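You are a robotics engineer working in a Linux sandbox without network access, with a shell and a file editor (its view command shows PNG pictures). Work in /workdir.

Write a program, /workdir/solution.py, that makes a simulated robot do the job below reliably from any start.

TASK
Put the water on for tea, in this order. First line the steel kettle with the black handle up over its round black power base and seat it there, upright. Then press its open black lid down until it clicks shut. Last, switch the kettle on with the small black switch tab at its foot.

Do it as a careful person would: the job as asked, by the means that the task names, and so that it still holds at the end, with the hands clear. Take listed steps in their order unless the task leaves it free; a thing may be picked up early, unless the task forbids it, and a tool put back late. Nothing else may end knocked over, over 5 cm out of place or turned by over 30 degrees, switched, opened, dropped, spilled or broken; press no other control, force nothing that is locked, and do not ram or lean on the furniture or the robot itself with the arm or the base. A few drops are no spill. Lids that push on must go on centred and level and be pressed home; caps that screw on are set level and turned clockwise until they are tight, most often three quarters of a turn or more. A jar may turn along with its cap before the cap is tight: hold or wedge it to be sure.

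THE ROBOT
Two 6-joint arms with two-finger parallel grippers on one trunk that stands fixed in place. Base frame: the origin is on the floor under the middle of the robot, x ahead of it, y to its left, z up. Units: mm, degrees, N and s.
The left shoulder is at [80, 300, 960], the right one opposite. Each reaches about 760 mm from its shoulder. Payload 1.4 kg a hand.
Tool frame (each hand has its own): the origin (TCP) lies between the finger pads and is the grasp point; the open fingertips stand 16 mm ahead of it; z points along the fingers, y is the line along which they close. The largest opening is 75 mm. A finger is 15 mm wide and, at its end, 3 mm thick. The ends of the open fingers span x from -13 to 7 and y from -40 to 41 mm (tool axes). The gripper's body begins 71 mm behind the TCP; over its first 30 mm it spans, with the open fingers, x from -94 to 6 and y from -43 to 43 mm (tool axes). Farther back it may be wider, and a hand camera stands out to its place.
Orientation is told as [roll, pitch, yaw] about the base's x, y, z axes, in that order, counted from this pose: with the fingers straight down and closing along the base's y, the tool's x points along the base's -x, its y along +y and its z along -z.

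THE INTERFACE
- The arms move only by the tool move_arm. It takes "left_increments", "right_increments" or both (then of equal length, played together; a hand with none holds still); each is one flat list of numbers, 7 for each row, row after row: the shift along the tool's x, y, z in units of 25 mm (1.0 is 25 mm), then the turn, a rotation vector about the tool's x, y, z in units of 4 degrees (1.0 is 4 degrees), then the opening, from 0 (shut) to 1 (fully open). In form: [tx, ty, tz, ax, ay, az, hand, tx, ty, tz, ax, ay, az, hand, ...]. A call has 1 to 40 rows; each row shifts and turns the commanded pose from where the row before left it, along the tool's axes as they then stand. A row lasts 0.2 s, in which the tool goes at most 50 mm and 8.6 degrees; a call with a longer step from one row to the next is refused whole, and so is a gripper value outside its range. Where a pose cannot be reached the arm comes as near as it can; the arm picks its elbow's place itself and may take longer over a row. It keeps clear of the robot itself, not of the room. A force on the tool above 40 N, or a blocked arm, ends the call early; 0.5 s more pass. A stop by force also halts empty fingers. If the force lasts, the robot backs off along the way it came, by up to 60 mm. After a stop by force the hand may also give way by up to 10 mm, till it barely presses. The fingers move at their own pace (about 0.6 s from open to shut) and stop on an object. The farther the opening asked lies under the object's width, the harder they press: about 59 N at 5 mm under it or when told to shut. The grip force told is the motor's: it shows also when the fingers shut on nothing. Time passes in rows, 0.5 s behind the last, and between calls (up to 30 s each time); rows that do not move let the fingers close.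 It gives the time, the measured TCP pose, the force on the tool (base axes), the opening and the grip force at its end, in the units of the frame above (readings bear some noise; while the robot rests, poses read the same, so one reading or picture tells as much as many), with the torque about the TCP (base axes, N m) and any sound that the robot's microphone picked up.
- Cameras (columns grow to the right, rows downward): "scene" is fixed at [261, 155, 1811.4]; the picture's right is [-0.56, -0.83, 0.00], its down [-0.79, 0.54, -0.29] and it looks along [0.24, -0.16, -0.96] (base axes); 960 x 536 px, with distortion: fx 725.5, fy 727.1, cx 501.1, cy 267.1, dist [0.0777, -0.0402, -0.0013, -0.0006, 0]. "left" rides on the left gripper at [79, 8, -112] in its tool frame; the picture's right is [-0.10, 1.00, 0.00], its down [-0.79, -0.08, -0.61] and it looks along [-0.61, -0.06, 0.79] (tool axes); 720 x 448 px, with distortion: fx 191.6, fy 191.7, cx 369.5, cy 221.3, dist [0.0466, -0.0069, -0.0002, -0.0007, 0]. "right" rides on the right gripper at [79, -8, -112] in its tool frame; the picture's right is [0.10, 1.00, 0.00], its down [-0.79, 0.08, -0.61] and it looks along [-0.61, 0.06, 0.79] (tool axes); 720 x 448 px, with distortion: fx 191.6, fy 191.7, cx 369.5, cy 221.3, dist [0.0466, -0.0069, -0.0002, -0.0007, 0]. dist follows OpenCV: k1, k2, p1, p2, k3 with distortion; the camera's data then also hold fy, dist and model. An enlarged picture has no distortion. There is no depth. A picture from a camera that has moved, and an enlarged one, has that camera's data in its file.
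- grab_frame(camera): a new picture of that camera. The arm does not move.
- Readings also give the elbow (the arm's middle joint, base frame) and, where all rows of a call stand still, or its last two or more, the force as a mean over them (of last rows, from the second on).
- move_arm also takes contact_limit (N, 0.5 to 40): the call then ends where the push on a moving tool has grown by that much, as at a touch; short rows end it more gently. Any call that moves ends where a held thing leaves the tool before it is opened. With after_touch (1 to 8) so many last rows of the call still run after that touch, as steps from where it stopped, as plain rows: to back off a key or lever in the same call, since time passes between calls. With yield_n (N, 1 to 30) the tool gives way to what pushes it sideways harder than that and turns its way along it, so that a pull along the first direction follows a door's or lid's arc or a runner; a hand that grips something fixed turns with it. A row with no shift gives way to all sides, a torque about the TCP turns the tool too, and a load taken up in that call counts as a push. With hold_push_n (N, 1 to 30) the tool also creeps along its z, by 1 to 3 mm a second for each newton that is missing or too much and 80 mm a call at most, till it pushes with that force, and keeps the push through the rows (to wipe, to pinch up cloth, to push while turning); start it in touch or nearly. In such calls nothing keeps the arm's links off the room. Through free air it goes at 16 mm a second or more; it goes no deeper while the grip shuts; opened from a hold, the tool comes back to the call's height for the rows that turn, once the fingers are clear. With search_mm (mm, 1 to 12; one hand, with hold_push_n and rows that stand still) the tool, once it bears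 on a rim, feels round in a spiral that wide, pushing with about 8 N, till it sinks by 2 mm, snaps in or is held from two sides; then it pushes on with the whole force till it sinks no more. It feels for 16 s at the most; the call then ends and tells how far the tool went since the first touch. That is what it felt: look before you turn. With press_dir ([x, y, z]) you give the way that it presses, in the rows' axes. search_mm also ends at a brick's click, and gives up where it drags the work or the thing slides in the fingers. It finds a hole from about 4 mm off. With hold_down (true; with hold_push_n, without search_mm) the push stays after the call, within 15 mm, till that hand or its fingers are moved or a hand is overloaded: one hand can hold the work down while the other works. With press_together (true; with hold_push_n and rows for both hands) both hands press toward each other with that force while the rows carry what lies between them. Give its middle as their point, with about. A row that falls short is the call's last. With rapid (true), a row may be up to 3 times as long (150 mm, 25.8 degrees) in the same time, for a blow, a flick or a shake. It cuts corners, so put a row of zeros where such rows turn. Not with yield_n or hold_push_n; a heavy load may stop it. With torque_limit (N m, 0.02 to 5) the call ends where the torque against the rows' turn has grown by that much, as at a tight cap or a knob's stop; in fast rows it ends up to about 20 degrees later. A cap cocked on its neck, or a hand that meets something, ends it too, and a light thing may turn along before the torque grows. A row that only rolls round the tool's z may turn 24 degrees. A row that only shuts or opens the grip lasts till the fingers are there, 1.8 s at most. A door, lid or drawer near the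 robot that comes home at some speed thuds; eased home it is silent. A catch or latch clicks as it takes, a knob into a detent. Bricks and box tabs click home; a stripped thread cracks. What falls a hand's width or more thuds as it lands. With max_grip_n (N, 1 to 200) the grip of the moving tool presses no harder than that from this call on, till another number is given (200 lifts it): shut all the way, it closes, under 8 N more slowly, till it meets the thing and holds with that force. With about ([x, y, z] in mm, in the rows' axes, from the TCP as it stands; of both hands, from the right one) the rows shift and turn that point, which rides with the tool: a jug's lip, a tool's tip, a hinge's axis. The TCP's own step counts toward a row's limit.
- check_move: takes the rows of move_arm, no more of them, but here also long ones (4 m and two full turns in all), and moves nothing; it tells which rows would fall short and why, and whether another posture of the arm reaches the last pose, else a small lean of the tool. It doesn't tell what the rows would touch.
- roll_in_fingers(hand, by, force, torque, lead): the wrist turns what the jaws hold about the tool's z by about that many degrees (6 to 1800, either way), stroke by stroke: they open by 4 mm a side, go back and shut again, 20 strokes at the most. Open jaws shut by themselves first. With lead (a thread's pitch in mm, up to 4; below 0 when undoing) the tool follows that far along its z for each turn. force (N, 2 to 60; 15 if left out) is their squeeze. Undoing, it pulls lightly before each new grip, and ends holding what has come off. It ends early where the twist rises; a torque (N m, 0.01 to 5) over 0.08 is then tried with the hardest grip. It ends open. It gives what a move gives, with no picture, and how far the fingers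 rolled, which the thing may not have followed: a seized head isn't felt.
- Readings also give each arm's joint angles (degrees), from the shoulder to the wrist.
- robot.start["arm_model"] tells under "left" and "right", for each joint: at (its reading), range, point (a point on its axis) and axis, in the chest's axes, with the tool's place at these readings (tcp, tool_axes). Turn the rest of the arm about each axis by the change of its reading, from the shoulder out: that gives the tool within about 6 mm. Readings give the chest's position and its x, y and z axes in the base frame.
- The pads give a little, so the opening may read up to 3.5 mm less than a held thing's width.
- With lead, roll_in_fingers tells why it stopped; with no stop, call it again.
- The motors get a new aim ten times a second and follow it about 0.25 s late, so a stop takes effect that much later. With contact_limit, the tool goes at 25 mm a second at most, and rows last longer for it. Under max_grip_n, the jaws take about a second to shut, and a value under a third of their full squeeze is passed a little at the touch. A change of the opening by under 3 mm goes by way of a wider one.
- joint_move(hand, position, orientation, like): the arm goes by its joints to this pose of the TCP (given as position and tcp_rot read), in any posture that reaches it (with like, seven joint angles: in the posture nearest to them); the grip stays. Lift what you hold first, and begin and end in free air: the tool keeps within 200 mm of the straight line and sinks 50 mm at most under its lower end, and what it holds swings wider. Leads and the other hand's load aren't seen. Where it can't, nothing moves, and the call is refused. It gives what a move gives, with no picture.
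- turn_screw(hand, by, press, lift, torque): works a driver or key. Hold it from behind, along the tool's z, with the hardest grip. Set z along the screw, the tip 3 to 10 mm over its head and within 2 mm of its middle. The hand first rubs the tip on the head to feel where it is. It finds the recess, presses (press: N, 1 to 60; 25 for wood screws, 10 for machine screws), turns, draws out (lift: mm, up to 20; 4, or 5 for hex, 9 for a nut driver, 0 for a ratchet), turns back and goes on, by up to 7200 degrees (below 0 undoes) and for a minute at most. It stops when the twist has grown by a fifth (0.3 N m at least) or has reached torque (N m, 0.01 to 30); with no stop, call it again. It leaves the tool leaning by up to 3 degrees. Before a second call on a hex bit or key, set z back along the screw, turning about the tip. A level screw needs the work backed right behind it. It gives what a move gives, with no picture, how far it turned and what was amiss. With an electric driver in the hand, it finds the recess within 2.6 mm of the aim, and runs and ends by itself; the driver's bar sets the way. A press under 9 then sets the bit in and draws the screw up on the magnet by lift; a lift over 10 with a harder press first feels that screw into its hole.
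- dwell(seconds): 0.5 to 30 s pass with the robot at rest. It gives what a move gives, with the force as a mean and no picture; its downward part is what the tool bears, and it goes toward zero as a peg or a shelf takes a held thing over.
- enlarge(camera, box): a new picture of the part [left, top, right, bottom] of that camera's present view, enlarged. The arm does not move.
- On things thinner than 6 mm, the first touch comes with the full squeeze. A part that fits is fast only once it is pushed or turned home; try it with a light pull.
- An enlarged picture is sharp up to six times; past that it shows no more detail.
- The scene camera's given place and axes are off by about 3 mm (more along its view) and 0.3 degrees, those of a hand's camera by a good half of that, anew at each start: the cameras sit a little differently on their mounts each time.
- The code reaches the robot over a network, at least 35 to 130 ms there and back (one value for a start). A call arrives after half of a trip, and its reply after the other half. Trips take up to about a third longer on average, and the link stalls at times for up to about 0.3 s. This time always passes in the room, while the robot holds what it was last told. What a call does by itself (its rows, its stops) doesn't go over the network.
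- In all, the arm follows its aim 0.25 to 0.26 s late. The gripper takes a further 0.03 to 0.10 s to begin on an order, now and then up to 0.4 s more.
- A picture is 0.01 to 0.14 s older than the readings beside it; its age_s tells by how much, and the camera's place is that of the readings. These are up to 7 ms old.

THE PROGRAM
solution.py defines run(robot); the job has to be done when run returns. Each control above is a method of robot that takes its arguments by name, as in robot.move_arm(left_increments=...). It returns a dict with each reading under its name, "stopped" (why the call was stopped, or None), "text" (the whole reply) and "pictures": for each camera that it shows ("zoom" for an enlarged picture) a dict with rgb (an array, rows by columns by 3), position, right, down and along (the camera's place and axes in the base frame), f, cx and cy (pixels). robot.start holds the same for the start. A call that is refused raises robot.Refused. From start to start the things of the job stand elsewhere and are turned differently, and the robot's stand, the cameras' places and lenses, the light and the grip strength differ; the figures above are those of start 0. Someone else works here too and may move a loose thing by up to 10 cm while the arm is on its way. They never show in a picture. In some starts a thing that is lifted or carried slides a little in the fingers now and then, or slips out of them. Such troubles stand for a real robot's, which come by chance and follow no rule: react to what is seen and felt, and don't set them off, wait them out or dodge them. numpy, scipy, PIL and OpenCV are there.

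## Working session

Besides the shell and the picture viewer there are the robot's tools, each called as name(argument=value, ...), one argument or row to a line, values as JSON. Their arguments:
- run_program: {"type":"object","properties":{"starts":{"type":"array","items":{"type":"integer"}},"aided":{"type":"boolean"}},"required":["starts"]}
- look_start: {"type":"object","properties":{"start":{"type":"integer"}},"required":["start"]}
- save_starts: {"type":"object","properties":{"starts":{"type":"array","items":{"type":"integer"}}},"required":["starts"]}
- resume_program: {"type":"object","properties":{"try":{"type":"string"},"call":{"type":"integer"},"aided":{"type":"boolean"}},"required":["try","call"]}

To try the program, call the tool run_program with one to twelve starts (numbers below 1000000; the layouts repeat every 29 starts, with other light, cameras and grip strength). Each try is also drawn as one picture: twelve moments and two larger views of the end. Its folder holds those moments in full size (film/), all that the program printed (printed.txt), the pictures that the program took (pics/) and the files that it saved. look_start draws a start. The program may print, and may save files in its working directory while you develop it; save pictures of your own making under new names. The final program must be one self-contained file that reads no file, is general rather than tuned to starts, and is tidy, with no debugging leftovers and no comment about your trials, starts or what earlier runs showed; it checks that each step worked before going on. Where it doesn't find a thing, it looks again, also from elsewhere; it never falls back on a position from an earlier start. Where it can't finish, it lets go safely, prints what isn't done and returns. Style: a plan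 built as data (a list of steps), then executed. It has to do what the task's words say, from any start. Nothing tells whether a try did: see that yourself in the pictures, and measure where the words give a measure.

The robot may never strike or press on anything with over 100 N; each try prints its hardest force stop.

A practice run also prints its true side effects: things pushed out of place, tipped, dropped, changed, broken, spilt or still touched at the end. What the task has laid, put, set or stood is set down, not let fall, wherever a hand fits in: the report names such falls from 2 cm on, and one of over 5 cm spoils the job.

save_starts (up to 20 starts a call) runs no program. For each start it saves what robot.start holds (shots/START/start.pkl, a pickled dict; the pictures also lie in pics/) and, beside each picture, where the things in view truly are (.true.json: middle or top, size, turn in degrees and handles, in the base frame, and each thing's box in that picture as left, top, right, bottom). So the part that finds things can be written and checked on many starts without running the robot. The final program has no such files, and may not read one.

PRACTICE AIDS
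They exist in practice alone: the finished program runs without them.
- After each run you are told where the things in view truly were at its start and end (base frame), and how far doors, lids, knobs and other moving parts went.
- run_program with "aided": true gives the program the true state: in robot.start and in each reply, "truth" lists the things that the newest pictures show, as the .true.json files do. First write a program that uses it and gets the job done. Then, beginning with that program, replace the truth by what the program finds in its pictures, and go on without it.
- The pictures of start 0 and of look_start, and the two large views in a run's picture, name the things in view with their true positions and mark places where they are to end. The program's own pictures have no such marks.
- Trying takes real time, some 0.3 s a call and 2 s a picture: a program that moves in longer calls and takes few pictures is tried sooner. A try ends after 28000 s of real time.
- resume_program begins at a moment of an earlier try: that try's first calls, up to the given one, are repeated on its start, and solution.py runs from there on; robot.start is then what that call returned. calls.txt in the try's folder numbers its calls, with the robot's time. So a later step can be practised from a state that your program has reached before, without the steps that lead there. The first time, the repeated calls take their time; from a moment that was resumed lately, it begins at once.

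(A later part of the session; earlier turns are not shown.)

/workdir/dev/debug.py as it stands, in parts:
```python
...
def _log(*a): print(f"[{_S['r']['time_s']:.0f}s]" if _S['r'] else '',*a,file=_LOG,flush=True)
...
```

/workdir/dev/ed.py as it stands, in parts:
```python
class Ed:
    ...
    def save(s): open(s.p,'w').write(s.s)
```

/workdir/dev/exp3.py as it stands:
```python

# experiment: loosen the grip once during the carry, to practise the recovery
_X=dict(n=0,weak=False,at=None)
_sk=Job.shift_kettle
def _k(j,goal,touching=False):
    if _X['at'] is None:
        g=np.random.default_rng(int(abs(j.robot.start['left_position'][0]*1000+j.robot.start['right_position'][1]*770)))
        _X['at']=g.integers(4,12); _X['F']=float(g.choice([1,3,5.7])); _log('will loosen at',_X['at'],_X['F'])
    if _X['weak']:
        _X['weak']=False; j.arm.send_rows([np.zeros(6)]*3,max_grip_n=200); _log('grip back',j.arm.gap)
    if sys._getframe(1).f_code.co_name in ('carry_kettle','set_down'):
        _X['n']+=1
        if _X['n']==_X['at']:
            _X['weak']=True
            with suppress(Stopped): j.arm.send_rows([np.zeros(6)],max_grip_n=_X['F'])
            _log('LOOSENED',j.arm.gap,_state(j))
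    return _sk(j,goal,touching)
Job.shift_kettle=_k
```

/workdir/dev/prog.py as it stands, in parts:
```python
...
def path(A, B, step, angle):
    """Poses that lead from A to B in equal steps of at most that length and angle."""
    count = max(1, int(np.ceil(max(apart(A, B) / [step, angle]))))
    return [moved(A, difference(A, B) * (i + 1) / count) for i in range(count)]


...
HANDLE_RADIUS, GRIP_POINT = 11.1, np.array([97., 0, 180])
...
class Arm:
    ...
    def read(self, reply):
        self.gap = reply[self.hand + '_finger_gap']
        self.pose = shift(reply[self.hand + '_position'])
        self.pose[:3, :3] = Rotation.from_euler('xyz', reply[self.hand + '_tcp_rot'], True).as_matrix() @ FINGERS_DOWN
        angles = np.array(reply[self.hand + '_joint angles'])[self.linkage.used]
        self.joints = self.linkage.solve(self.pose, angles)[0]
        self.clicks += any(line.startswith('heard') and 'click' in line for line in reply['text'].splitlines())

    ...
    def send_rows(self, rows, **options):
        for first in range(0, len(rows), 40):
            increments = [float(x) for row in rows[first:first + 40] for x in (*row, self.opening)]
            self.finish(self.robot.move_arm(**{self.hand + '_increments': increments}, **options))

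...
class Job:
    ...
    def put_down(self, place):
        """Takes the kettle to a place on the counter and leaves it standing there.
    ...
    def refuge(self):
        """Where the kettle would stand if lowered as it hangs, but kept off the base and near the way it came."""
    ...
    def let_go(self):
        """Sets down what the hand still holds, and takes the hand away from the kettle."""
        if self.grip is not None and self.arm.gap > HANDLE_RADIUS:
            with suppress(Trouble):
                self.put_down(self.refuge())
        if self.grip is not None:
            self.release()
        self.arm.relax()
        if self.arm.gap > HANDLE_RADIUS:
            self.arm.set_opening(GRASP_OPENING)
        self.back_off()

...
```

run_program(
  starts=[96,97,98,99,100,101,102,103,104,105],
  aided=true,
)

```text
start 96: the program ran to its end; ended at 337 s after 312 calls; force stops 0; side effects: none; picture: runs/054_start96/film.png
truly, at the start (base frame, mm): kettle middle [538.0, 5.0, 858.0], turned -131.0 degrees; kettle base top [680.0, 243.0, 777.0], turned 129.0 degrees; kettle lid middle [524.0, -12.0, 1016.0], turned to 81.8 degrees (shut 0.0, open 82.0); kettle switch middle [449.0, 50.0, 782.0], turned to 0.0 degrees (shut 0.0, open 14.0); kettle base middle [680.0, 243.0, 771.0], turned -141.0 degrees; gym card middle [675.0, -138.0, 761.0], turned -130.0 degrees; library card middle [728.0, -191.0, 761.0], turned -135.0 degrees; old drive middle [799.0, -247.0, 765.0], turned -50.0 degrees
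truly, at the end (base frame, mm): kettle middle [658.0, 222.0, 874.0], turned -140.0 degrees; kettle lid middle [680.0, 239.0, 975.0], turned to -0.0 degrees (shut 0.0, open 82.0); kettle switch middle [579.0, 280.0, 789.0], turned to 14.0 degrees (shut 0.0, open 14.0); kettle base middle [679.0, 242.0, 771.0], turned -141.0 degrees
truly, parts that move: kettle lid turns from 0 (shut) to 82 (open) degrees: 81.8 at the start, -0 to 82 on the way, -0 at the end; kettle switch turns from 0 (shut) to 14 (open) degrees: 0 at the start, 0 to 14 on the way, 14 at the end; card shredder power button slides from 0 (shut) to 2 (open) mm: -0 at the start, -0 to -0 on the way, -0 at the end
While trying to seat the kettle on its base: the kettle has slid in the fingers.
While trying to seat the kettle on its base: the kettle has been moved.
While trying to seat the kettle on its base: the kettle has slid in the fingers.
The kettle is on its base, shut and switched on.

start 97: the program ran to its end; ended at 237 s after 193 calls; force stops 0; side effects: none; picture: runs/054_start97/film.png
truly, at the start (base frame, mm): kettle middle [541.0, -17.0, 858.0], turned 178.0 degrees; kettle base top [747.0, 161.0, 777.0], turned 68.0 degrees; kettle lid middle [519.0, -16.0, 1016.0], turned to 81.8 degrees (shut 0.0, open 82.0); kettle switch middle [520.0, 81.0, 782.0], turned to 0.0 degrees (shut 0.0, open 14.0); gym card middle [682.0, -132.0, 761.0], turned -130.0 degrees; library card middle [735.0, -185.0, 761.0], turned -135.0 degrees; kettle base middle [747.0, 161.0, 771.0], turned 158.0 degrees; old drive middle [799.0, -318.0, 765.0], turned -50.0 degrees; card shredder power button middle [822.0, -182.0, 930.0], slid to -0.0 (shut 0.0, open 2.0)
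truly, at the end (base frame, mm): kettle middle [722.0, 143.0, 874.0], turned -146.0 degrees; kettle lid middle [745.0, 158.0, 975.0], turned to -0.0 degrees (shut 0.0, open 82.0); kettle switch middle [648.0, 208.0, 789.0], turned to 14.0 degrees (shut 0.0, open 14.0); kettle base middle [747.0, 161.0, 771.0], turned 158.0 degrees; card shredder middle [834.0, -85.0, 860.0], turned -45.0 degrees
truly, parts that move: kettle lid turns from 0 (shut) to 82 (open) degrees: 81.8 at the start, -0 to 81.9 on the way, -0 at the end; kettle switch turns from 0 (shut) to 14 (open) degrees: 0 at the start, 0 to 14 on the way, 14 at the end; card shredder power button slides from 0 (shut) to 2 (open) mm: -0 at the start, -0 to -0 on the way, -0 at the end
While trying to seat the kettle on its base: the kettle has slid in the fingers.
The kettle is on its base, shut and switched on.

start 98: the program ran to its end; ended at 181 s after 157 calls; force stops 0; side effects: none; picture: runs/054_start98/film.png
truly, at the start (base frame, mm): kettle middle [493.0, -84.0, 858.0], turned -135.0 degrees; kettle base top [629.0, 137.0, 777.0], turned -86.0 degrees; kettle lid middle [478.0, -100.0, 1016.0], turned to 81.8 degrees (shut 0.0, open 82.0); kettle switch middle [407.0, -33.0, 782.0], turned to 0.0 degrees (shut 0.0, open 14.0); gym card middle [610.0, -214.0, 761.0], turned -130.0 degrees; library card middle [663.0, -267.0, 761.0], turned -135.0 degrees; kettle base middle [629.0, 137.0, 771.0], turned 4.0 degrees; old drive middle [728.0, -318.0, 765.0], turned -50.0 degrees; card shredder power button middle [752.0, -182.0, 930.0], slid to -0.0 (shut 0.0, open 2.0); card shredder middle [764.0, -85.0, 860.0], turned -45.0 degrees; backup drive middle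 [799.0, -389.0, 765.0], turned -45.0 degrees; drive dock erase button middle [822.0, -260.0, 785.0], slid to -0.0 (shut 0.0, open 2.0)
truly, at the end (base frame, mm): kettle middle [600.0, 118.0, 874.0], turned -149.0 degrees; kettle lid middle [624.0, 132.0, 975.0], turned to -0.0 degrees (shut 0.0, open 82.0); kettle switch middle [531.0, 187.0, 789.0], turned to 14.0 degrees (shut 0.0, open 14.0); kettle base middle [630.0, 135.0, 771.0], turned 6.0 degrees; gym card middle [610.0, -214.0, 761.0], turned -130.0 degrees; library card middle [663.0, -267.0, 761.0], turned -135.0 degrees; old drive middle [728.0, -318.0, 765.0], turned -50.0 degrees; card shredder middle [764.0, -85.0, 860.0], turned -45.0 degrees
truly, parts that move: kettle lid turns from 0 (shut) to 82 (open) degrees: 81.8 at the start, -0 to 81.9 on the way, -0 at the end; kettle switch turns from 0 (shut) to 14 (open) degrees: 0 at the start, 0 to 14 on the way, 14 at the end; card shredder power button slides from 0 (shut) to 2 (open) mm: -0 at the start, -0 to -0 on the way, -0 at the end; drive dock erase button slides from 0 (shut) to 2 (open) mm: -0 at the start, -0 to -0 on the way, -0 at the end
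While trying to seat the kettle on its base: the hand does not see the kettle where it was.
The kettle is on its base, shut and switched on.

start 99: the program ran to its end; ended at 130 s after 107 calls; force stops 0; side effects: none; picture: runs/054_start99/film.png
truly, at the start (base frame, mm): kettle middle [507.0, 47.0, 858.0], turned -147.0 degrees; kettle base top [726.0, 223.0, 777.0], turned 121.0 degrees; kettle lid middle [489.0, 34.0, 1016.0], turned to 81.8 degrees (shut 0.0, open 82.0); kettle switch middle [434.0, 114.0, 782.0], turned to 0.0 degrees (shut 0.0, open 14.0); gym card middle [669.0, -132.0, 761.0], turned -130.0 degrees; kettle base middle [726.0, 223.0, 771.0], turned -149.0 degrees; library card middle [722.0, -185.0, 761.0], turned -135.0 degrees
truly, at the end (base frame, mm): kettle middle [703.0, 200.0, 874.0], turned -146.0 degrees; kettle lid middle [726.0, 215.0, 975.0], turned to -0.0 degrees (shut 0.0, open 82.0); kettle switch middle [630.0, 266.0, 789.0], turned to 14.0 degrees (shut 0.0, open 14.0); kettle base middle [729.0, 222.0, 771.0], turned -147.0 degrees; card shredder middle [834.0, -14.0, 860.0], turned -45.0 degrees
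truly, parts that move: kettle lid turns from 0 (shut) to 82 (open) degrees: 81.8 at the start, -0 to 81.8 on the way, -0 at the end; kettle switch turns from 0 (shut) to 14 (open) degrees: 0 at the start, 0 to 14 on the way, 14 at the end; card shredder power button slides from 0 (shut) to 2 (open) mm: -0 at the start, -0 to -0 on the way, -0 at the end
While trying to seat the kettle on its base: the kettle has slid in the fingers.
The kettle is on its base, shut and switched on.

start 100: the program ran to its end; ended at 244 s after 209 calls; force stops 0; side effects: none; picture: runs/054_start100/film.png
truly, at the start (base frame, mm): kettle middle [547.0, -68.0, 858.0], turned -135.0 degrees; kettle base top [682.0, 150.0, 777.0], turned 148.0 degrees; kettle lid middle [532.0, -84.0, 1016.0], turned to 81.8 degrees (shut 0.0, open 82.0); kettle switch middle [462.0, -17.0, 782.0], turned to 0.0 degrees (shut 0.0, open 14.0); gym card middle [665.0, -198.0, 761.0], turned -130.0 degrees; kettle base middle [682.0, 150.0, 771.0], turned -122.0 degrees; library card middle [718.0, -251.0, 761.0], turned -135.0 degrees; old drive middle [799.0, -318.0, 765.0], turned -50.0 degrees; card shredder power button middle [822.0, -182.0, 930.0], slid to -0.0 (shut 0.0, open 2.0)
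truly, at the end (base frame, mm): kettle middle [656.0, 134.0, 874.0], turned -146.0 degrees; kettle lid middle [680.0, 149.0, 975.0], turned to -0.0 degrees (shut 0.0, open 82.0); kettle switch middle [584.0, 200.0, 789.0], turned to 14.0 degrees (shut 0.0, open 14.0); kettle base middle [682.0, 150.0, 771.0], turned -122.0 degrees; gym card middle [665.0, -198.0, 761.0], turned -130.0 degrees; library card middle [718.0, -251.0, 761.0], turned -135.0 degrees
truly, parts that move: kettle lid turns from 0 (shut) to 82 (open) degrees: 81.8 at the start, -0 to 81.9 on the way, -0 at the end; kettle switch turns from 0 (shut) to 14 (open) degrees: 0 at the start, 0 to 14 on the way, 14 at the end; card shredder power button slides from 0 (shut) to 2 (open) mm: -0 at the start, -0 to -0 on the way, -0 at the end; drive dock erase button slides from 0 (shut) to 2 (open) mm: -0 at the start, -0 to -0 on the way, -0 at the end
While trying to seat the kettle on its base: the kettle has slid in the fingers.
The kettle is on its base, shut and switched on.

start 101: the program ran to its end; ended at 149 s after 153 calls; force stops 0; side effects: none; picture: runs/054_start101/film.png
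truly, at the start (base frame, mm): kettle middle [509.0, -101.0, 858.0], turned -135.0 degrees; kettle base top [672.0, 139.0, 777.0], turned -5.0 degrees; kettle lid middle [494.0, -116.0, 1016.0], turned to 81.8 degrees (shut 0.0, open 82.0); kettle switch middle [424.0, -49.0, 782.0], turned to 0.0 degrees (shut 0.0, open 14.0); gym card middle [626.0, -231.0, 761.0], turned -130.0 degrees; library card middle [680.0, -284.0, 761.0], turned -135.0 degrees; kettle base middle [672.0, 139.0, 771.0], turned 85.0 degrees; old drive middle [764.0, -354.0, 765.0], turned -50.0 degrees; card shredder power button middle [787.0, -217.0, 930.0], slid to -0.0 (shut 0.0, open 2.0); card shredder middle [799.0, -120.0, 860.0], turned -45.0 degrees
truly, at the end (base frame, mm): kettle middle [643.0, 123.0, 874.0], turned -148.0 degrees; kettle lid middle [667.0, 137.0, 975.0], turned to -0.0 degrees (shut 0.0, open 82.0); kettle switch middle [573.0, 192.0, 789.0], turned to 14.0 degrees (shut 0.0, open 14.0); kettle base middle [672.0, 139.0, 771.0], turned 85.0 degrees; gym card middle [626.0, -231.0, 761.0], turned -130.0 degrees; library card middle [680.0, -284.0, 761.0], turned -135.0 degrees; old drive middle [764.0, -354.0, 765.0], turned -50.0 degrees
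truly, parts that move: kettle lid turns from 0 (shut) to 82 (open) degrees: 81.8 at the start, -0 to 81.9 on the way, -0 at the end; kettle switch turns from 0 (shut) to 14 (open) degrees: 0 at the start, 0 to 14 on the way, 14 at the end; card shredder power button slides from 0 (shut) to 2 (open) mm: -0 at the start, -0 to -0 on the way, -0 at the end; drive dock erase button slides from 0 (shut) to 2 (open) mm: -0 at the start, -0 to -0 on the way, -0 at the end
While trying to seat the kettle on its base: the kettle has slid in the fingers.
The kettle is on its base, shut and switched on.

start 102: the program ran to its end; ended at 271 s after 245 calls; force stops 0; side effects: none; picture: runs/054_start102/film.png
truly, at the start (base frame, mm): kettle middle [517.0, 24.0, 858.0], turned 131.0 degrees; kettle base top [683.0, 240.0, 777.0], turned -122.0 degrees; kettle lid middle [502.0, 40.0, 1016.0], turned to 81.8 degrees (shut 0.0, open 82.0); kettle switch middle [574.0, 105.0, 782.0], turned to 0.0 degrees (shut 0.0, open 14.0); kettle base middle [683.0, 240.0, 771.0], turned -32.0 degrees; gym card middle [677.0, -65.0, 761.0], turned -130.0 degrees; library card middle [730.0, -118.0, 761.0], turned -135.0 degrees; old drive middle [799.0, -247.0, 765.0], turned -50.0 degrees
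truly, at the end (base frame, mm): kettle middle [658.0, 218.0, 874.0], turned -139.0 degrees; kettle lid middle [680.0, 235.0, 975.0], turned to -0.0 degrees (shut 0.0, open 82.0); kettle switch middle [578.0, 274.0, 789.0], turned to 14.0 degrees (shut 0.0, open 14.0); kettle base middle [683.0, 240.0, 771.0], turned -32.0 degrees
truly, parts that move: kettle lid turns from 0 (shut) to 82 (open) degrees: 81.8 at the start, -0 to 82 on the way, -0 at the end; kettle switch turns from 0 (shut) to 14 (open) degrees: 0 at the start, 0 to 14 on the way, 14 at the end; card shredder power button slides from 0 (shut) to 2 (open) mm: -0 at the start, -0 to -0 on the way, -0 at the end
While trying to seat the kettle on its base: the hand does not see the kettle where it was.
The kettle is on its base, shut and switched on.

start 103: the program ran to its end; ended at 220 s after 193 calls; force stops 0; side effects: none; picture: runs/054_start103/film.png
truly, at the start (base frame, mm): kettle middle [546.0, -49.0, 858.0], turned -159.0 degrees; kettle base top [725.0, 182.0, 777.0], turned -45.0 degrees; kettle lid middle [526.0, -57.0, 1016.0], turned to 81.8 degrees (shut 0.0, open 82.0); kettle switch middle [488.0, 32.0, 782.0], turned to 0.0 degrees (shut 0.0, open 14.0); gym card middle [668.0, -201.0, 761.0], turned -130.0 degrees; library card middle [721.0, -254.0, 761.0], turned -135.0 degrees; kettle base middle [725.0, 182.0, 771.0], turned 46.0 degrees; old drive middle [799.0, -318.0, 765.0], turned -50.0 degrees; card shredder power button middle [822.0, -182.0, 930.0], slid to -0.0 (shut 0.0, open 2.0)
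truly, at the end (base frame, mm): kettle middle [700.0, 162.0, 874.0], turned -145.0 degrees; kettle base top [725.0, 182.0, 777.0], turned -45.0 degrees; kettle lid middle [723.0, 177.0, 975.0], turned to -0.0 degrees (shut 0.0, open 82.0); kettle switch middle [625.0, 226.0, 789.0], turned to 14.0 degrees (shut 0.0, open 14.0); kettle base middle [725.0, 182.0, 771.0], turned 45.0 degrees; gym card middle [668.0, -201.0, 761.0], turned -130.0 degrees; library card middle [721.0, -254.0, 761.0], turned -135.0 degrees
truly, parts that move: kettle lid turns from 0 (shut) to 82 (open) degrees: 81.8 at the start, -0 to 82 on the way, -0 at the end; kettle switch turns from 0 (shut) to 14 (open) degrees: 0 at the start, 0 to 14 on the way, 14 at the end; card shredder power button slides from 0 (shut) to 2 (open) mm: -0 at the start, -0 to -0 on the way, -0 at the end
While trying to seat the kettle on its base: the kettle has slid in the fingers.
The kettle is on its base, shut and switched on.

start 104: the program ran to its end; ended at 244 s after 195 calls; force stops 0; side effects: none; picture: runs/054_start104/film.png
truly, at the start (base frame, mm): kettle middle [546.0, -67.0, 858.0], turned -135.0 degrees; kettle base top [690.0, 211.0, 777.0], turned 40.0 degrees; kettle lid middle [531.0, -83.0, 1016.0], turned to 81.8 degrees (shut 0.0, open 82.0); kettle switch middle [461.0, -16.0, 782.0], turned to 0.0 degrees (shut 0.0, open 14.0); gym card middle [664.0, -197.0, 761.0], turned -130.0 degrees; kettle base middle [690.0, 211.0, 771.0], turned 130.0 degrees; library card middle [717.0, -250.0, 761.0], turned -135.0 degrees; old drive middle [799.0, -318.0, 765.0], turned -50.0 degrees; card shredder power button middle [822.0, -182.0, 930.0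], slid to -0.0 (shut 0.0, open 2.0)
truly, at the end (base frame, mm): kettle middle [666.0, 194.0, 874.0], turned -142.0 degrees; kettle lid middle [688.0, 211.0, 975.0], turned to -0.0 degrees (shut 0.0, open 82.0); kettle switch middle [588.0, 254.0, 789.0], turned to 14.0 degrees (shut 0.0, open 14.0); kettle base middle [690.0, 214.0, 771.0], turned 134.0 degrees; gym card middle [664.0, -197.0, 761.0], turned -130.0 degrees; library card middle [717.0, -250.0, 761.0], turned -135.0 degrees
truly, parts that move: kettle lid turns from 0 (shut) to 82 (open) degrees: 81.8 at the start, -0 to 82 on the way, -0 at the end; kettle switch turns from 0 (shut) to 14 (open) degrees: 0 at the start, 0 to 14 on the way, 14 at the end; card shredder power button slides from 0 (shut) to 2 (open) mm: -0 at the start, -0 to -0 on the way, -0 at the end; drive dock erase button slides from 0 (shut) to 2 (open) mm: -0 at the start, -0 to -0 on the way, -0 at the end
While trying to seat the kettle on its base: stopped (left hand): the held thing left the tool; the commanded pose is now the measured one.
While trying to seat the kettle on its base: the kettle has been moved.
The kettle is on its base, shut and switched on.

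start 105: the program ran to its end; ended at 198 s after 207 calls; force stops 0; side effects: none; picture: runs/054_start105/film.png
truly, at the start (base frame, mm): kettle middle [519.0, -54.0, 858.0], turned 130.0 degrees; kettle base top [701.0, 134.0, 777.0], turned 137.0 degrees; kettle lid middle [505.0, -38.0, 1016.0], turned to 81.8 degrees (shut 0.0, open 82.0); kettle switch middle [578.0, 26.0, 782.0], turned to 0.0 degrees (shut 0.0, open 14.0); gym card middle [664.0, -197.0, 761.0], turned -130.0 degrees; library card middle [717.0, -250.0, 761.0], turned -135.0 degrees; kettle base middle [701.0, 134.0, 771.0], turned -134.0 degrees; old drive middle [799.0, -318.0, 765.0], turned -50.0 degrees; card shredder power button middle [822.0, -182.0, 930.0], slid to -0.0 (shut 0.0, open 2.0)
truly, at the end (base frame, mm): kettle middle [672.0, 118.0, 874.0], turned -148.0 degrees; kettle lid middle [696.0, 132.0, 975.0], turned to -0.0 degrees (shut 0.0, open 82.0); kettle switch middle [601.0, 187.0, 789.0], turned to 14.0 degrees (shut 0.0, open 14.0); kettle base middle [702.0, 134.0, 771.0], turned -133.0 degrees; gym card middle [664.0, -197.0, 761.0], turned -130.0 degrees; library card middle [717.0, -250.0, 761.0], turned -135.0 degrees; card shredder middle [834.0, -85.0, 860.0], turned -45.0 degrees
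truly, parts that move: kettle lid turns from 0 (shut) to 82 (open) degrees: 81.8 at the start, -0 to 82 on the way, -0 at the end; kettle switch turns from 0 (shut) to 14 (open) degrees: 0 at the start, 0 to 14 on the way, 14 at the end; card shredder power button slides from 0 (shut) to 2 (open) mm: -0 at the start, -0 to -0 on the way, -0 at the end
While trying to seat the kettle on its base: stopped (left hand): the held thing left the tool; the commanded pose is now the measured one.
The kettle is on its base, shut and switched on.
```

```bash
cd /workdir; for s in 96 97 98 99 100 101 102 103 104 105; do echo == $s; grep -E "loosen|LOOSENED|TROUBLE|put_down|is_seated|lift_lid|let_go" runs/054_start$s/log.txt | sed -E 's/ +/ /g; s/\| est.*//; s/(K[0-9]+\/[0-9.]+ )+/K /g; s/true //' | cut -c1-150; done
```

```text
== 96
[41s] will loosen at 4 3.0
[53s] LOOSENED 30.5 | h 20 tilt 15.9 off [-135.3 -185.2] lid 82 
[55s] carry_kettle TROUBLE the kettle has slid in the fingers K | h 35 tilt 27.7 off [-123.6 -181.1] lid 81 
[61s] put_down TROUBLE stopped in row 3 (left hand): the arm was blocked; the commanded pose is now the measured one | h 32 tilt 25.9 off [-124. -184.
[68s] let_go | h 0 tilt 0.2 off [-152.5 -165.9] lid -0 
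[68s] is_seated False | h 0 tilt 0.2 off [-152.5 -165.9] lid -0 
[92s] approach TROUBLE the kettle has been moved | h 0 tilt 0.2 off [-152.5 -165.9] lid -0 
[94s] let_go | h 0 tilt 0.2 off [-152.5 -165.9] lid -0 
[94s] is_seated False | h 0 tilt 0.2 off [-152.5 -165.9] lid -0 
[132s] put_down | h 0 tilt 0.0 off [-149.7 -169.4] lid -0 
[168s] lift_lid K | h 0 tilt 0.0 off [-149.7 -169.4] lid 82 
[205s] carry_kettle TROUBLE the kettle has slid in the fingers K | h 41 tilt 18.2 off [-96. -90.] lid 82 
[236s] put_down | h -0 tilt 0.1 off [-132. -127.6] lid 82 
[238s] let_go | h -0 tilt 0.1 off [-132. -127.6] lid 82 
[238s] is_seated False | h -0 tilt 0.1 off [-132. -127.6] lid 82 
[294s] is_seated True K B43/0.93 | h 16 tilt 0.1 off [3. 0.1] lid 82 
== 97
[39s] will loosen at 4 1.0
[51s] LOOSENED 31.5 | h 23 tilt 18.5 off [-187.1 -139.7] lid 81 
[53s] carry_kettle TROUBLE the kettle has slid in the fingers K | h 42 tilt 34.7 off [-183. -146.8] lid 81 
[70s] put_down TROUBLE stopped in row 3 (left hand): the arm was blocked; the commanded pose is now the measured one | h 42 tilt 34.9 off [-184.8 -147
[77s] let_go | h 0 tilt 0.3 off [-214. -111.] lid -0 
[77s] is_seated False | h 0 tilt 0.3 off [-214. -111.] lid -0 
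[130s] lift_lid K | h -0 tilt 0.1 off [-220.5 -112.5] lid 82 
[190s] is_seated True K B43/0.96 | h 16 tilt 0.1 off [ 1. -1.3] lid 82 
== 98
[44s] will loosen at 8 5.7
[61s] LOOSENED 30.2 | h 25 tilt 7.4 off [-40.8 -40.9] lid 82 
[63s] watch TROUBLE the hand does not see the kettle where it was K | h 37 tilt 16.1 off [-40.9 -24.1] lid 82 
[63s] carry_kettle TROUBLE the hand does not see the kettle where it was | h 37 tilt 16.1 off [-40.9 -24.1] lid 82 
[63s] watch TROUBLE the hand does not see the kettle where it was K | h 37 tilt 17.0 off [-42.1 -25.4] lid 82 
[79s] put_down TROUBLE stopped in row 3 (left hand): the arm was blocked; the commanded pose is now the measured one | h 26 tilt 7.6 off [ -9.6 -18.5]
[85s] let_go | h 20 tilt 3.1 off [ -9. -13.6] lid 82 
[85s] is_seated False K | h 20 tilt 3.1 off [ -9. -13.6] lid 82 
[141s] is_seated True K B41/0.98 | h 16 tilt 0.2 off [-2.5 -0.8] lid 82 
== 99
[38s] will loosen at 9 1.0
[59s] LOOSENED 30.6 | h 23 tilt 5.6 off [-39.7 -38.2] lid 82 
[60s] carry_kettle TROUBLE the kettle has slid in the fingers K | h 40 tilt 19.4 off [-35.7 -37.5] lid 82 
[60s] watch TROUBLE the hand does not see the kettle where it was K | h 40 tilt 19.8 off [-36. -38.3] lid 82 
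[60s] watch TROUBLE the hand does not see the kettle where it was K | h 41 tilt 19.8 off [-35.9 -38.5] lid 82 
[81s] put_down TROUBLE stopped in row 3 (left hand): the arm was blocked; the commanded pose is now the measured one K | h 33 tilt 13.3 off [-20.2 -30
[87s] let_go | h 16 tilt 0.2 off [-0. -4.2] lid 82 
[87s] is_seated True K B48/0.98 | h 16 tilt 0.2 off [-0. -4.2] lid 82 
== 100
[46s] will loosen at 5 5.7
[59s] LOOSENED 30.2 | h 23 tilt 18.5 off [-119.5 -157.8] lid 82 
[60s] carry_kettle TROUBLE the kettle has slid in the fingers K | h 33 tilt 26.3 off [-118.1 -149.6] lid 81 
[84s] put_down TROUBLE stopped in row 3 (left hand): the arm was blocked; the commanded pose is now the measured one | h 24 tilt 19.1 off [ -96.7 -146
[90s] let_go | h -0 tilt 0.2 off [-102.1 -141.7] lid -0 
[90s] is_seated False | h -0 tilt 0.2 off [-102.1 -141.7] lid -0 
[120s] lift_lid K | h -0 tilt 0.1 off [-101.8 -141.3] lid -0 
[157s] lift_lid K | h 0 tilt 0.3 off [-101.7 -140.9] lid 82 
[204s] is_seated True K B46/1.00 | h 16 tilt 0.1 off [0.7 0.9] lid 82 
== 101
[44s] will loosen at 9 5.7
[63s] LOOSENED 28.2 | h 23 tilt 0.5 off [-23.6 -35. ] lid 82 
[64s] carry_kettle TROUBLE the kettle has slid in the fingers K | h 28 tilt 9.4 off [-32.1 -33. ] lid 82 
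[68s] put_down TROUBLE stopped in row 3 (left hand): the arm was blocked; the commanded pose is now the measured one | h 22 tilt 3.6 off [-16.2 -30.8]
[74s] let_go | h 21 tilt 4.0 off [-16.2 -30.8] lid 82 
[74s] is_seated False | h 21 tilt 4.0 off [-16.2 -30.8] lid 82 
[108s] is_seated True K B42/0.91 | h 16 tilt 0.1 off [-1.6 -0.4] lid 82 
== 102
[40s] will loosen at 8 1.0
[59s] put_down | h 0 tilt 0.1 off [-145.6 -237.2] lid 82 
[96s] LOOSENED 32.2 | h 32 tilt 25.9 off [-158.6 -154.5] lid 81 
[97s] watch TROUBLE the hand does not see the kettle where it was K | h 48 tilt 40.6 off [-168.7 -148.5] lid 81 
[97s] carry_kettle TROUBLE the hand does not see the kettle where it was | h 48 tilt 40.6 off [-168.7 -148.5] lid 81 
[97s] watch TROUBLE the hand does not see the kettle where it was K | h 48 tilt 40.8 off [-157.6 -155.2] lid 81 
[97s] watch TROUBLE the hand does not see the kettle where it was K | h 49 tilt 41.2 off [-160.3 -155.9] lid 81 
[122s] put_down TROUBLE stopped in row 3 (left hand): the arm was blocked; the commanded pose is now the measured one K | h 48 tilt 40.6 off [-159. -1
[128s] let_go | h -0 tilt 0.1 off [-182.8 -154.6] lid -0 
[128s] is_seated False | h -0 tilt 0.1 off [-182.8 -154.6] lid -0 
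[176s] lift_lid K | h -0 tilt 0.1 off [-182.8 -154.6] lid 82 
[230s] is_seated True K B38/0.93 | h 16 tilt 0.0 off [-0.7 -1.4] lid 82 
== 103
[41s] will loosen at 6 1.0
[57s] LOOSENED 31.2 | h 25 tilt 20.1 off [-137.7 -143.5] lid 81 
[59s] carry_kettle TROUBLE the kettle has slid in the fingers K | h 41 tilt 34.3 off [-138.8 -143. ] lid 81 
[64s] put_down TROUBLE stopped in row 3 (left hand): the arm was blocked; the commanded pose is now the measured one | h 41 tilt 34.0 off [-137.7 -144
[70s] let_go | h -0 tilt 0.1 off [-168.9 -119.5] lid -0 
[70s] is_seated False | h -0 tilt 0.1 off [-168.9 -119.5] lid -0 
[124s] lift_lid K | h 0 tilt 0.2 off [-175.1 -122.1] lid 82 
[177s] is_seated True K B42/0.98 | h 16 tilt 0.1 off [ 0.7 -2.3] lid 82 
== 104
[39s] will loosen at 7 3.0
[55s] LOOSENED 30.0 | h 29 tilt 15.3 off [ -86.1 -112.5] lid 81 
[56s] carry_kettle TROUBLE stopped (left hand): the held thing left the tool; the commanded pose is now the measured one | h 12 tilt 9.7 off [ -93.2 -
[63s] let_go | h 12 tilt 9.9 off [ -93.7 -120.4] lid -0 
[63s] is_seated False | h 12 tilt 9.9 off [ -93.7 -120.4] lid -0 
[106s] approach TROUBLE the kettle has been moved | h 12 tilt 9.9 off [ -93.7 -120.4] lid -0 
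[109s] let_go | h 12 tilt 9.9 off [ -93.7 -120.4] lid -0 
[109s] is_seated False | h 12 tilt 9.9 off [ -93.7 -120.4] lid -0 
[151s] lift_lid K | h 12 tilt 9.9 off [ -93.3 -120.2] lid 82 
[200s] is_seated True K B33/0.97 | h 16 tilt 0.3 off [ 1.4 -0.5] lid 82 
== 105
[42s] will loosen at 11 5.7
[77s] LOOSENED 30.3 | h 20 tilt 3.4 off [ -9.1 -17.2] lid 82 
[78s] carry_kettle TROUBLE stopped (left hand): the held thing left the tool; the commanded pose is now the measured one | h 20 tilt 3.4 off [ -9.4 -1
[106s] put_down | h -0 tilt 0.1 off [-120.5 -161.2] lid 82 
[109s] let_go | h -0 tilt 0.1 off [-120.5 -161.2] lid 82 
[109s] is_seated False | h -0 tilt 0.1 off [-120.5 -161.2] lid 82 
[152s] is_seated True K B45/0.98 | h 16 tilt 0.2 off [-2.1 0.7] lid 82 
```

```bash
cd /workdir; python3 - <<'E'
import sys; sys.path.insert(0,'dev'); from ed import Ed
e=Ed()
e.rep("""        if self.grip is not None and self.arm.gap > HANDLE_RADIUS:
            with suppress(Trouble):
                self.put_down(self.refuge())
""","""        for _ in range(2):
            if self.grip is not None and self.arm.gap > HANDLE_RADIUS:
                with suppress(Trouble):
                    self.put_down(self.refuge())
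""")
e.save()
s=open('dev/exp3.py').read()
s=s.replace("_X['weak']=False; j.arm.send_rows([np.zeros(6)]*3,max_grip_n=200); _log('grip back',j.arm.gap)","_X['weak']=False; j.arm.send_rows([np.zeros(6)],max_grip_n=200); _log('grip back',j.arm.gap)")
open('dev/exp3.py','w').write(s)
E
cat dev/prog.py dev/debug.py dev/exp3.py > solution.py
```

```text
(no output)
```

run_program(
  starts=[97,98,99,100,101,102,103,106],
  aided=true,
)

```text
start 97: the program ran to its end; ended at 227 s after 190 calls; force stops 0; side effects: none; picture: runs/055_start97/film.png
truly, at the start (base frame, mm): kettle middle [541.0, -17.0, 858.0], turned 178.0 degrees; kettle base top [747.0, 161.0, 777.0], turned 68.0 degrees; kettle lid middle [519.0, -16.0, 1016.0], turned to 81.8 degrees (shut 0.0, open 82.0); kettle switch middle [520.0, 81.0, 782.0], turned to 0.0 degrees (shut 0.0, open 14.0); gym card middle [682.0, -132.0, 761.0], turned -130.0 degrees; library card middle [735.0, -185.0, 761.0], turned -135.0 degrees; kettle base middle [747.0, 161.0, 771.0], turned 158.0 degrees; old drive middle [799.0, -318.0, 765.0], turned -50.0 degrees; card shredder power button middle [822.0, -182.0, 930.0], slid to -0.0 (shut 0.0, open 2.0)
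truly, at the end (base frame, mm): kettle middle [720.0, 143.0, 874.0], turned -146.0 degrees; kettle lid middle [744.0, 159.0, 975.0], turned to -0.0 degrees (shut 0.0, open 82.0); kettle switch middle [647.0, 209.0, 789.0], turned to 14.0 degrees (shut 0.0, open 14.0); kettle base middle [747.0, 161.0, 771.0], turned 158.0 degrees; card shredder middle [834.0, -85.0, 860.0], turned -45.0 degrees
truly, parts that move: kettle lid turns from 0 (shut) to 82 (open) degrees: 81.8 at the start, -0 to 81.9 on the way, -0 at the end; kettle switch turns from 0 (shut) to 14 (open) degrees: 0 at the start, 0 to 14 on the way, 14 at the end; card shredder power button slides from 0 (shut) to 2 (open) mm: -0 at the start, -0 to -0 on the way, -0 at the end
While trying to seat the kettle on its base: the kettle has slid in the fingers.
The kettle is on its base, shut and switched on.

start 98: the program ran to its end; ended at 200 s after 199 calls; force stops 0; side effects: none; picture: runs/055_start98/film.png
truly, at the start (base frame, mm): kettle middle [493.0, -84.0, 858.0], turned -135.0 degrees; kettle base top [629.0, 137.0, 777.0], turned -86.0 degrees; kettle lid middle [478.0, -100.0, 1016.0], turned to 81.8 degrees (shut 0.0, open 82.0); kettle switch middle [407.0, -33.0, 782.0], turned to 0.0 degrees (shut 0.0, open 14.0); gym card middle [610.0, -214.0, 761.0], turned -130.0 degrees; library card middle [663.0, -267.0, 761.0], turned -135.0 degrees; kettle base middle [629.0, 137.0, 771.0], turned 4.0 degrees; old drive middle [728.0, -318.0, 765.0], turned -50.0 degrees; card shredder power button middle [752.0, -182.0, 930.0], slid to -0.0 (shut 0.0, open 2.0); card shredder middle [764.0, -85.0, 860.0], turned -45.0 degrees; backup drive middle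 [799.0, -389.0, 765.0], turned -45.0 degrees; drive dock erase button middle [822.0, -260.0, 785.0], slid to -0.0 (shut 0.0, open 2.0)
truly, at the end (base frame, mm): kettle middle [602.0, 120.0, 874.0], turned -149.0 degrees; kettle lid middle [627.0, 134.0, 975.0], turned to -0.0 degrees (shut 0.0, open 82.0); kettle switch middle [533.0, 190.0, 789.0], turned to 14.0 degrees (shut 0.0, open 14.0); kettle base middle [629.0, 136.0, 771.0], turned 5.0 degrees; gym card middle [610.0, -214.0, 761.0], turned -130.0 degrees; library card middle [663.0, -267.0, 761.0], turned -135.0 degrees; old drive middle [728.0, -318.0, 765.0], turned -50.0 degrees; card shredder middle [764.0, -85.0, 860.0], turned -45.0 degrees
truly, parts that move: kettle lid turns from 0 (shut) to 82 (open) degrees: 81.8 at the start, -0 to 81.9 on the way, -0 at the end; kettle switch turns from 0 (shut) to 14 (open) degrees: 0 at the start, 0 to 14 on the way, 14 at the end; card shredder power button slides from 0 (shut) to 2 (open) mm: -0 at the start, -0 to -0 on the way, -0 at the end; drive dock erase button slides from 0 (shut) to 2 (open) mm: -0 at the start, -0 to -0 on the way, -0 at the end
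While trying to seat the kettle on its base: the kettle has slid in the fingers.
The kettle is on its base, shut and switched on.

start 99: the program ran to its end; ended at 480 s after 151 calls; force stops 0; side effects: none; picture: runs/055_start99/film.png
truly, at the start (base frame, mm): kettle middle [507.0, 47.0, 858.0], turned -147.0 degrees; kettle base top [726.0, 223.0, 777.0], turned 121.0 degrees; kettle lid middle [489.0, 34.0, 1016.0], turned to 81.8 degrees (shut 0.0, open 82.0); kettle switch middle [434.0, 114.0, 782.0], turned to 0.0 degrees (shut 0.0, open 14.0); gym card middle [669.0, -132.0, 761.0], turned -130.0 degrees; kettle base middle [726.0, 223.0, 771.0], turned -149.0 degrees; library card middle [722.0, -185.0, 761.0], turned -135.0 degrees
truly, at the end (base frame, mm): kettle middle [683.0, 156.0, 881.0], turned -127.0 degrees; kettle base top [727.0, 221.0, 777.0], turned 122.0 degrees; kettle lid middle [700.0, 178.0, 982.0], turned to -0.0 degrees (shut 0.0, open 82.0); kettle switch middle [591.0, 194.0, 805.0], turned to 0.0 degrees (shut 0.0, open 14.0); kettle base middle [727.0, 221.0, 772.0], turned -148.0 degrees; card shredder middle [834.0, -14.0, 860.0], turned -45.0 degrees; card shredder plug middle [981.0, 133.0, 890.0], turned -45.0 degrees; card shredder cord middle [928.0, 72.0, 813.0]
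truly, parts that move: kettle lid turns from 0 (shut) to 82 (open) degrees: 81.8 at the start, -0 to 81.9 on the way, -0 at the end; kettle switch turns from 0 (shut) to 14 (open) degrees: 0 at the start, 0 to 0 on the way, 0 at the end; card shredder power button slides from 0 (shut) to 2 (open) mm: -0 at the start, -0 to -0 on the way, -0 at the end
While trying to seat the kettle on its base: the hand does not see the kettle where it was.
While trying to seat the kettle on its base: the kettle is out of reach.
While trying to seat the kettle on its base: the kettle is out of reach.
While trying to seat the kettle on its base: the hand does not see the kettle where it was.
While trying to seat the kettle on its base: the hand does not see the kettle where it was.
While trying to seat the kettle on its base: the hand does not see the kettle where it was.
While trying to seat the kettle on its base: the hand does not see the kettle where it was.
While trying to seat the kettle on its base: the hand does not see the kettle where it was.
While trying to seat the kettle on its base: the kettle is out of reach.
While trying to seat the kettle on its base: the kettle is out of reach.
Not done: seat the kettle on its base; press the lid shut; switch the kettle on.

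start 100: the program ran to its end; ended at 186 s after 192 calls; force stops 0; side effects: none; picture: runs/055_start100/film.png
truly, at the start (base frame, mm): kettle middle [547.0, -68.0, 858.0], turned -135.0 degrees; kettle base top [682.0, 150.0, 777.0], turned 148.0 degrees; kettle lid middle [532.0, -84.0, 1016.0], turned to 81.8 degrees (shut 0.0, open 82.0); kettle switch middle [462.0, -17.0, 782.0], turned to 0.0 degrees (shut 0.0, open 14.0); gym card middle [665.0, -198.0, 761.0], turned -130.0 degrees; kettle base middle [682.0, 150.0, 771.0], turned -122.0 degrees; library card middle [718.0, -251.0, 761.0], turned -135.0 degrees; old drive middle [799.0, -318.0, 765.0], turned -50.0 degrees; card shredder power button middle [822.0, -182.0, 930.0], slid to -0.0 (shut 0.0, open 2.0)
truly, at the end (base frame, mm): kettle middle [655.0, 130.0, 874.0], turned -147.0 degrees; kettle lid middle [679.0, 144.0, 975.0], turned to -0.0 degrees (shut 0.0, open 82.0); kettle switch middle [584.0, 197.0, 789.0], turned to 14.0 degrees (shut 0.0, open 14.0); kettle base middle [682.0, 150.0, 771.0], turned -122.0 degrees; gym card middle [665.0, -198.0, 761.0], turned -130.0 degrees; library card middle [718.0, -251.0, 761.0], turned -135.0 degrees
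truly, parts that move: kettle lid turns from 0 (shut) to 82 (open) degrees: 81.8 at the start, -0 to 81.9 on the way, -0 at the end; kettle switch turns from 0 (shut) to 14 (open) degrees: 0 at the start, 0 to 14 on the way, 14 at the end; card shredder power button slides from 0 (shut) to 2 (open) mm: -0 at the start, -0 to -0 on the way, -0 at the end; drive dock erase button slides from 0 (shut) to 2 (open) mm: -0 at the start, -0 to -0 on the way, -0 at the end
While trying to seat the kettle on its base: the kettle has slid in the fingers.
The kettle is on its base, shut and switched on.

start 101: the program ran to its end; ended at 196 s after 206 calls; force stops 0; side effects: none; picture: runs/055_start101/film.png
truly, at the start (base frame, mm): kettle middle [509.0, -101.0, 858.0], turned -135.0 degrees; kettle base top [672.0, 139.0, 777.0], turned -5.0 degrees; kettle lid middle [494.0, -116.0, 1016.0], turned to 81.8 degrees (shut 0.0, open 82.0); kettle switch middle [424.0, -49.0, 782.0], turned to 0.0 degrees (shut 0.0, open 14.0); gym card middle [626.0, -231.0, 761.0], turned -130.0 degrees; library card middle [680.0, -284.0, 761.0], turned -135.0 degrees; kettle base middle [672.0, 139.0, 771.0], turned 85.0 degrees; old drive middle [764.0, -354.0, 765.0], turned -50.0 degrees; card shredder power button middle [787.0, -217.0, 930.0], slid to -0.0 (shut 0.0, open 2.0); card shredder middle [799.0, -120.0, 860.0], turned -45.0 degrees
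truly, at the end (base frame, mm): kettle middle [644.0, 121.0, 874.0], turned -149.0 degrees; kettle lid middle [668.0, 135.0, 975.0], turned to -0.0 degrees (shut 0.0, open 82.0); kettle switch middle [575.0, 191.0, 789.0], turned to 14.0 degrees (shut 0.0, open 14.0); kettle base middle [672.0, 139.0, 771.0], turned 85.0 degrees; gym card middle [626.0, -231.0, 761.0], turned -130.0 degrees; library card middle [680.0, -284.0, 761.0], turned -135.0 degrees; old drive middle [764.0, -354.0, 765.0], turned -50.0 degrees
truly, parts that move: kettle lid turns from 0 (shut) to 82 (open) degrees: 81.8 at the start, -0 to 82 on the way, -0 at the end; kettle switch turns from 0 (shut) to 14 (open) degrees: 0 at the start, 0 to 14 on the way, 14 at the end; card shredder power button slides from 0 (shut) to 2 (open) mm: -0 at the start, -0 to -0 on the way, -0 at the end; drive dock erase button slides from 0 (shut) to 2 (open) mm: -0 at the start, -0 to -0 on the way, -0 at the end
While trying to seat the kettle on its base: stopped (left hand): the held thing left the tool; the commanded pose is now the measured one.
The kettle is on its base, shut and switched on.

start 102: the program ran to its end; ended at 260 s after 256 calls; force stops 0; side effects: none; picture: runs/055_start102/film.png
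truly, at the start (base frame, mm): kettle middle [517.0, 24.0, 858.0], turned 131.0 degrees; kettle base top [683.0, 240.0, 777.0], turned -122.0 degrees; kettle lid middle [502.0, 40.0, 1016.0], turned to 81.8 degrees (shut 0.0, open 82.0); kettle switch middle [574.0, 105.0, 782.0], turned to 0.0 degrees (shut 0.0, open 14.0); kettle base middle [683.0, 240.0, 771.0], turned -32.0 degrees; gym card middle [677.0, -65.0, 761.0], turned -130.0 degrees; library card middle [730.0, -118.0, 761.0], turned -135.0 degrees; old drive middle [799.0, -247.0, 765.0], turned -50.0 degrees
truly, at the end (base frame, mm): kettle middle [659.0, 218.0, 874.0], turned -140.0 degrees; kettle lid middle [681.0, 236.0, 975.0], turned to -0.0 degrees (shut 0.0, open 82.0); kettle switch middle [579.0, 276.0, 789.0], turned to 14.0 degrees (shut 0.0, open 14.0); kettle base middle [683.0, 240.0, 771.0], turned -32.0 degrees
truly, parts that move: kettle lid turns from 0 (shut) to 82 (open) degrees: 81.8 at the start, -0 to 82 on the way, -0 at the end; kettle switch turns from 0 (shut) to 14 (open) degrees: 0 at the start, 0 to 14 on the way, 14 at the end; card shredder power button slides from 0 (shut) to 2 (open) mm: -0 at the start, -0 to -0 on the way, -0 at the end
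While trying to seat the kettle on its base: the hand does not see the kettle where it was.
The kettle is on its base, shut and switched on.

start 103: the program ran to its end; ended at 216 s after 162 calls; force stops 0; side effects: none; picture: runs/055_start103/film.png
truly, at the start (base frame, mm): kettle middle [546.0, -49.0, 858.0], turned -159.0 degrees; kettle base top [725.0, 182.0, 777.0], turned -45.0 degrees; kettle lid middle [526.0, -57.0, 1016.0], turned to 81.8 degrees (shut 0.0, open 82.0); kettle switch middle [488.0, 32.0, 782.0], turned to 0.0 degrees (shut 0.0, open 14.0); gym card middle [668.0, -201.0, 761.0], turned -130.0 degrees; library card middle [721.0, -254.0, 761.0], turned -135.0 degrees; kettle base middle [725.0, 182.0, 771.0], turned 46.0 degrees; old drive middle [799.0, -318.0, 765.0], turned -50.0 degrees; card shredder power button middle [822.0, -182.0, 930.0], slid to -0.0 (shut 0.0, open 2.0)
truly, at the end (base frame, mm): kettle middle [699.0, 164.0, 874.0], turned -144.0 degrees; kettle base top [725.0, 182.0, 777.0], turned -45.0 degrees; kettle lid middle [722.0, 180.0, 975.0], turned to -0.0 degrees (shut 0.0, open 82.0); kettle switch middle [625.0, 228.0, 789.0], turned to 14.0 degrees (shut 0.0, open 14.0); kettle base middle [725.0, 182.0, 771.0], turned 45.0 degrees; gym card middle [668.0, -201.0, 761.0], turned -130.0 degrees; library card middle [721.0, -254.0, 761.0], turned -135.0 degrees
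truly, parts that move: kettle lid turns from 0 (shut) to 82 (open) degrees: 81.8 at the start, -0 to 82 on the way, -0 at the end; kettle switch turns from 0 (shut) to 14 (open) degrees: 0 at the start, 0 to 14 on the way, 14 at the end; card shredder power button slides from 0 (shut) to 2 (open) mm: -0 at the start, -0 to -0 on the way, -0 at the end
While trying to seat the kettle on its base: the hand does not see the kettle where it was.
The kettle is on its base, shut and switched on.

start 106: the program ran to its end; ended at 235 s after 186 calls; force stops 0; side effects: none; picture: runs/055_start106/film.png
truly, at the start (base frame, mm): kettle middle [484.0, -41.0, 858.0], turned 149.0 degrees; kettle base top [660.0, 155.0, 777.0], turned 63.0 degrees; kettle lid middle [465.0, -31.0, 1016.0], turned to 81.8 degrees (shut 0.0, open 82.0); kettle switch middle [513.0, 54.0, 782.0], turned to 0.0 degrees (shut 0.0, open 14.0); gym card middle [581.0, -185.0, 761.0], turned -130.0 degrees; library card middle [634.0, -238.0, 761.0], turned -135.0 degrees; kettle base middle [660.0, 155.0, 771.0], turned 153.0 degrees; old drive middle [764.0, -354.0, 765.0], turned -50.0 degrees; card shredder middle [799.0, -120.0, 860.0], turned -45.0 degrees
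truly, at the end (base frame, mm): kettle middle [633.0, 138.0, 874.0], turned -149.0 degrees; kettle base top [660.0, 155.0, 777.0], turned 63.0 degrees; kettle lid middle [657.0, 152.0, 975.0], turned to -0.0 degrees (shut 0.0, open 82.0); kettle switch middle [563.0, 207.0, 789.0], turned to 14.0 degrees (shut 0.0, open 14.0); kettle base middle [660.0, 155.0, 771.0], turned 153.0 degrees; gym card middle [581.0, -185.0, 761.0], turned -130.0 degrees; library card middle [634.0, -238.0, 761.0], turned -135.0 degrees; old drive middle [764.0, -354.0, 765.0], turned -50.0 degrees
truly, parts that move: kettle lid turns from 0 (shut) to 82 (open) degrees: 81.8 at the start, -0 to 81.9 on the way, -0 at the end; kettle switch turns from 0 (shut) to 14 (open) degrees: 0 at the start, 0 to 14 on the way, 14 at the end; card shredder power button slides from 0 (shut) to 2 (open) mm: -0 at the start, -0 to -0 on the way, -0 at the end
While trying to seat the kettle on its base: the hand does not see the kettle where it was.
The kettle is on its base, shut and switched on.
```

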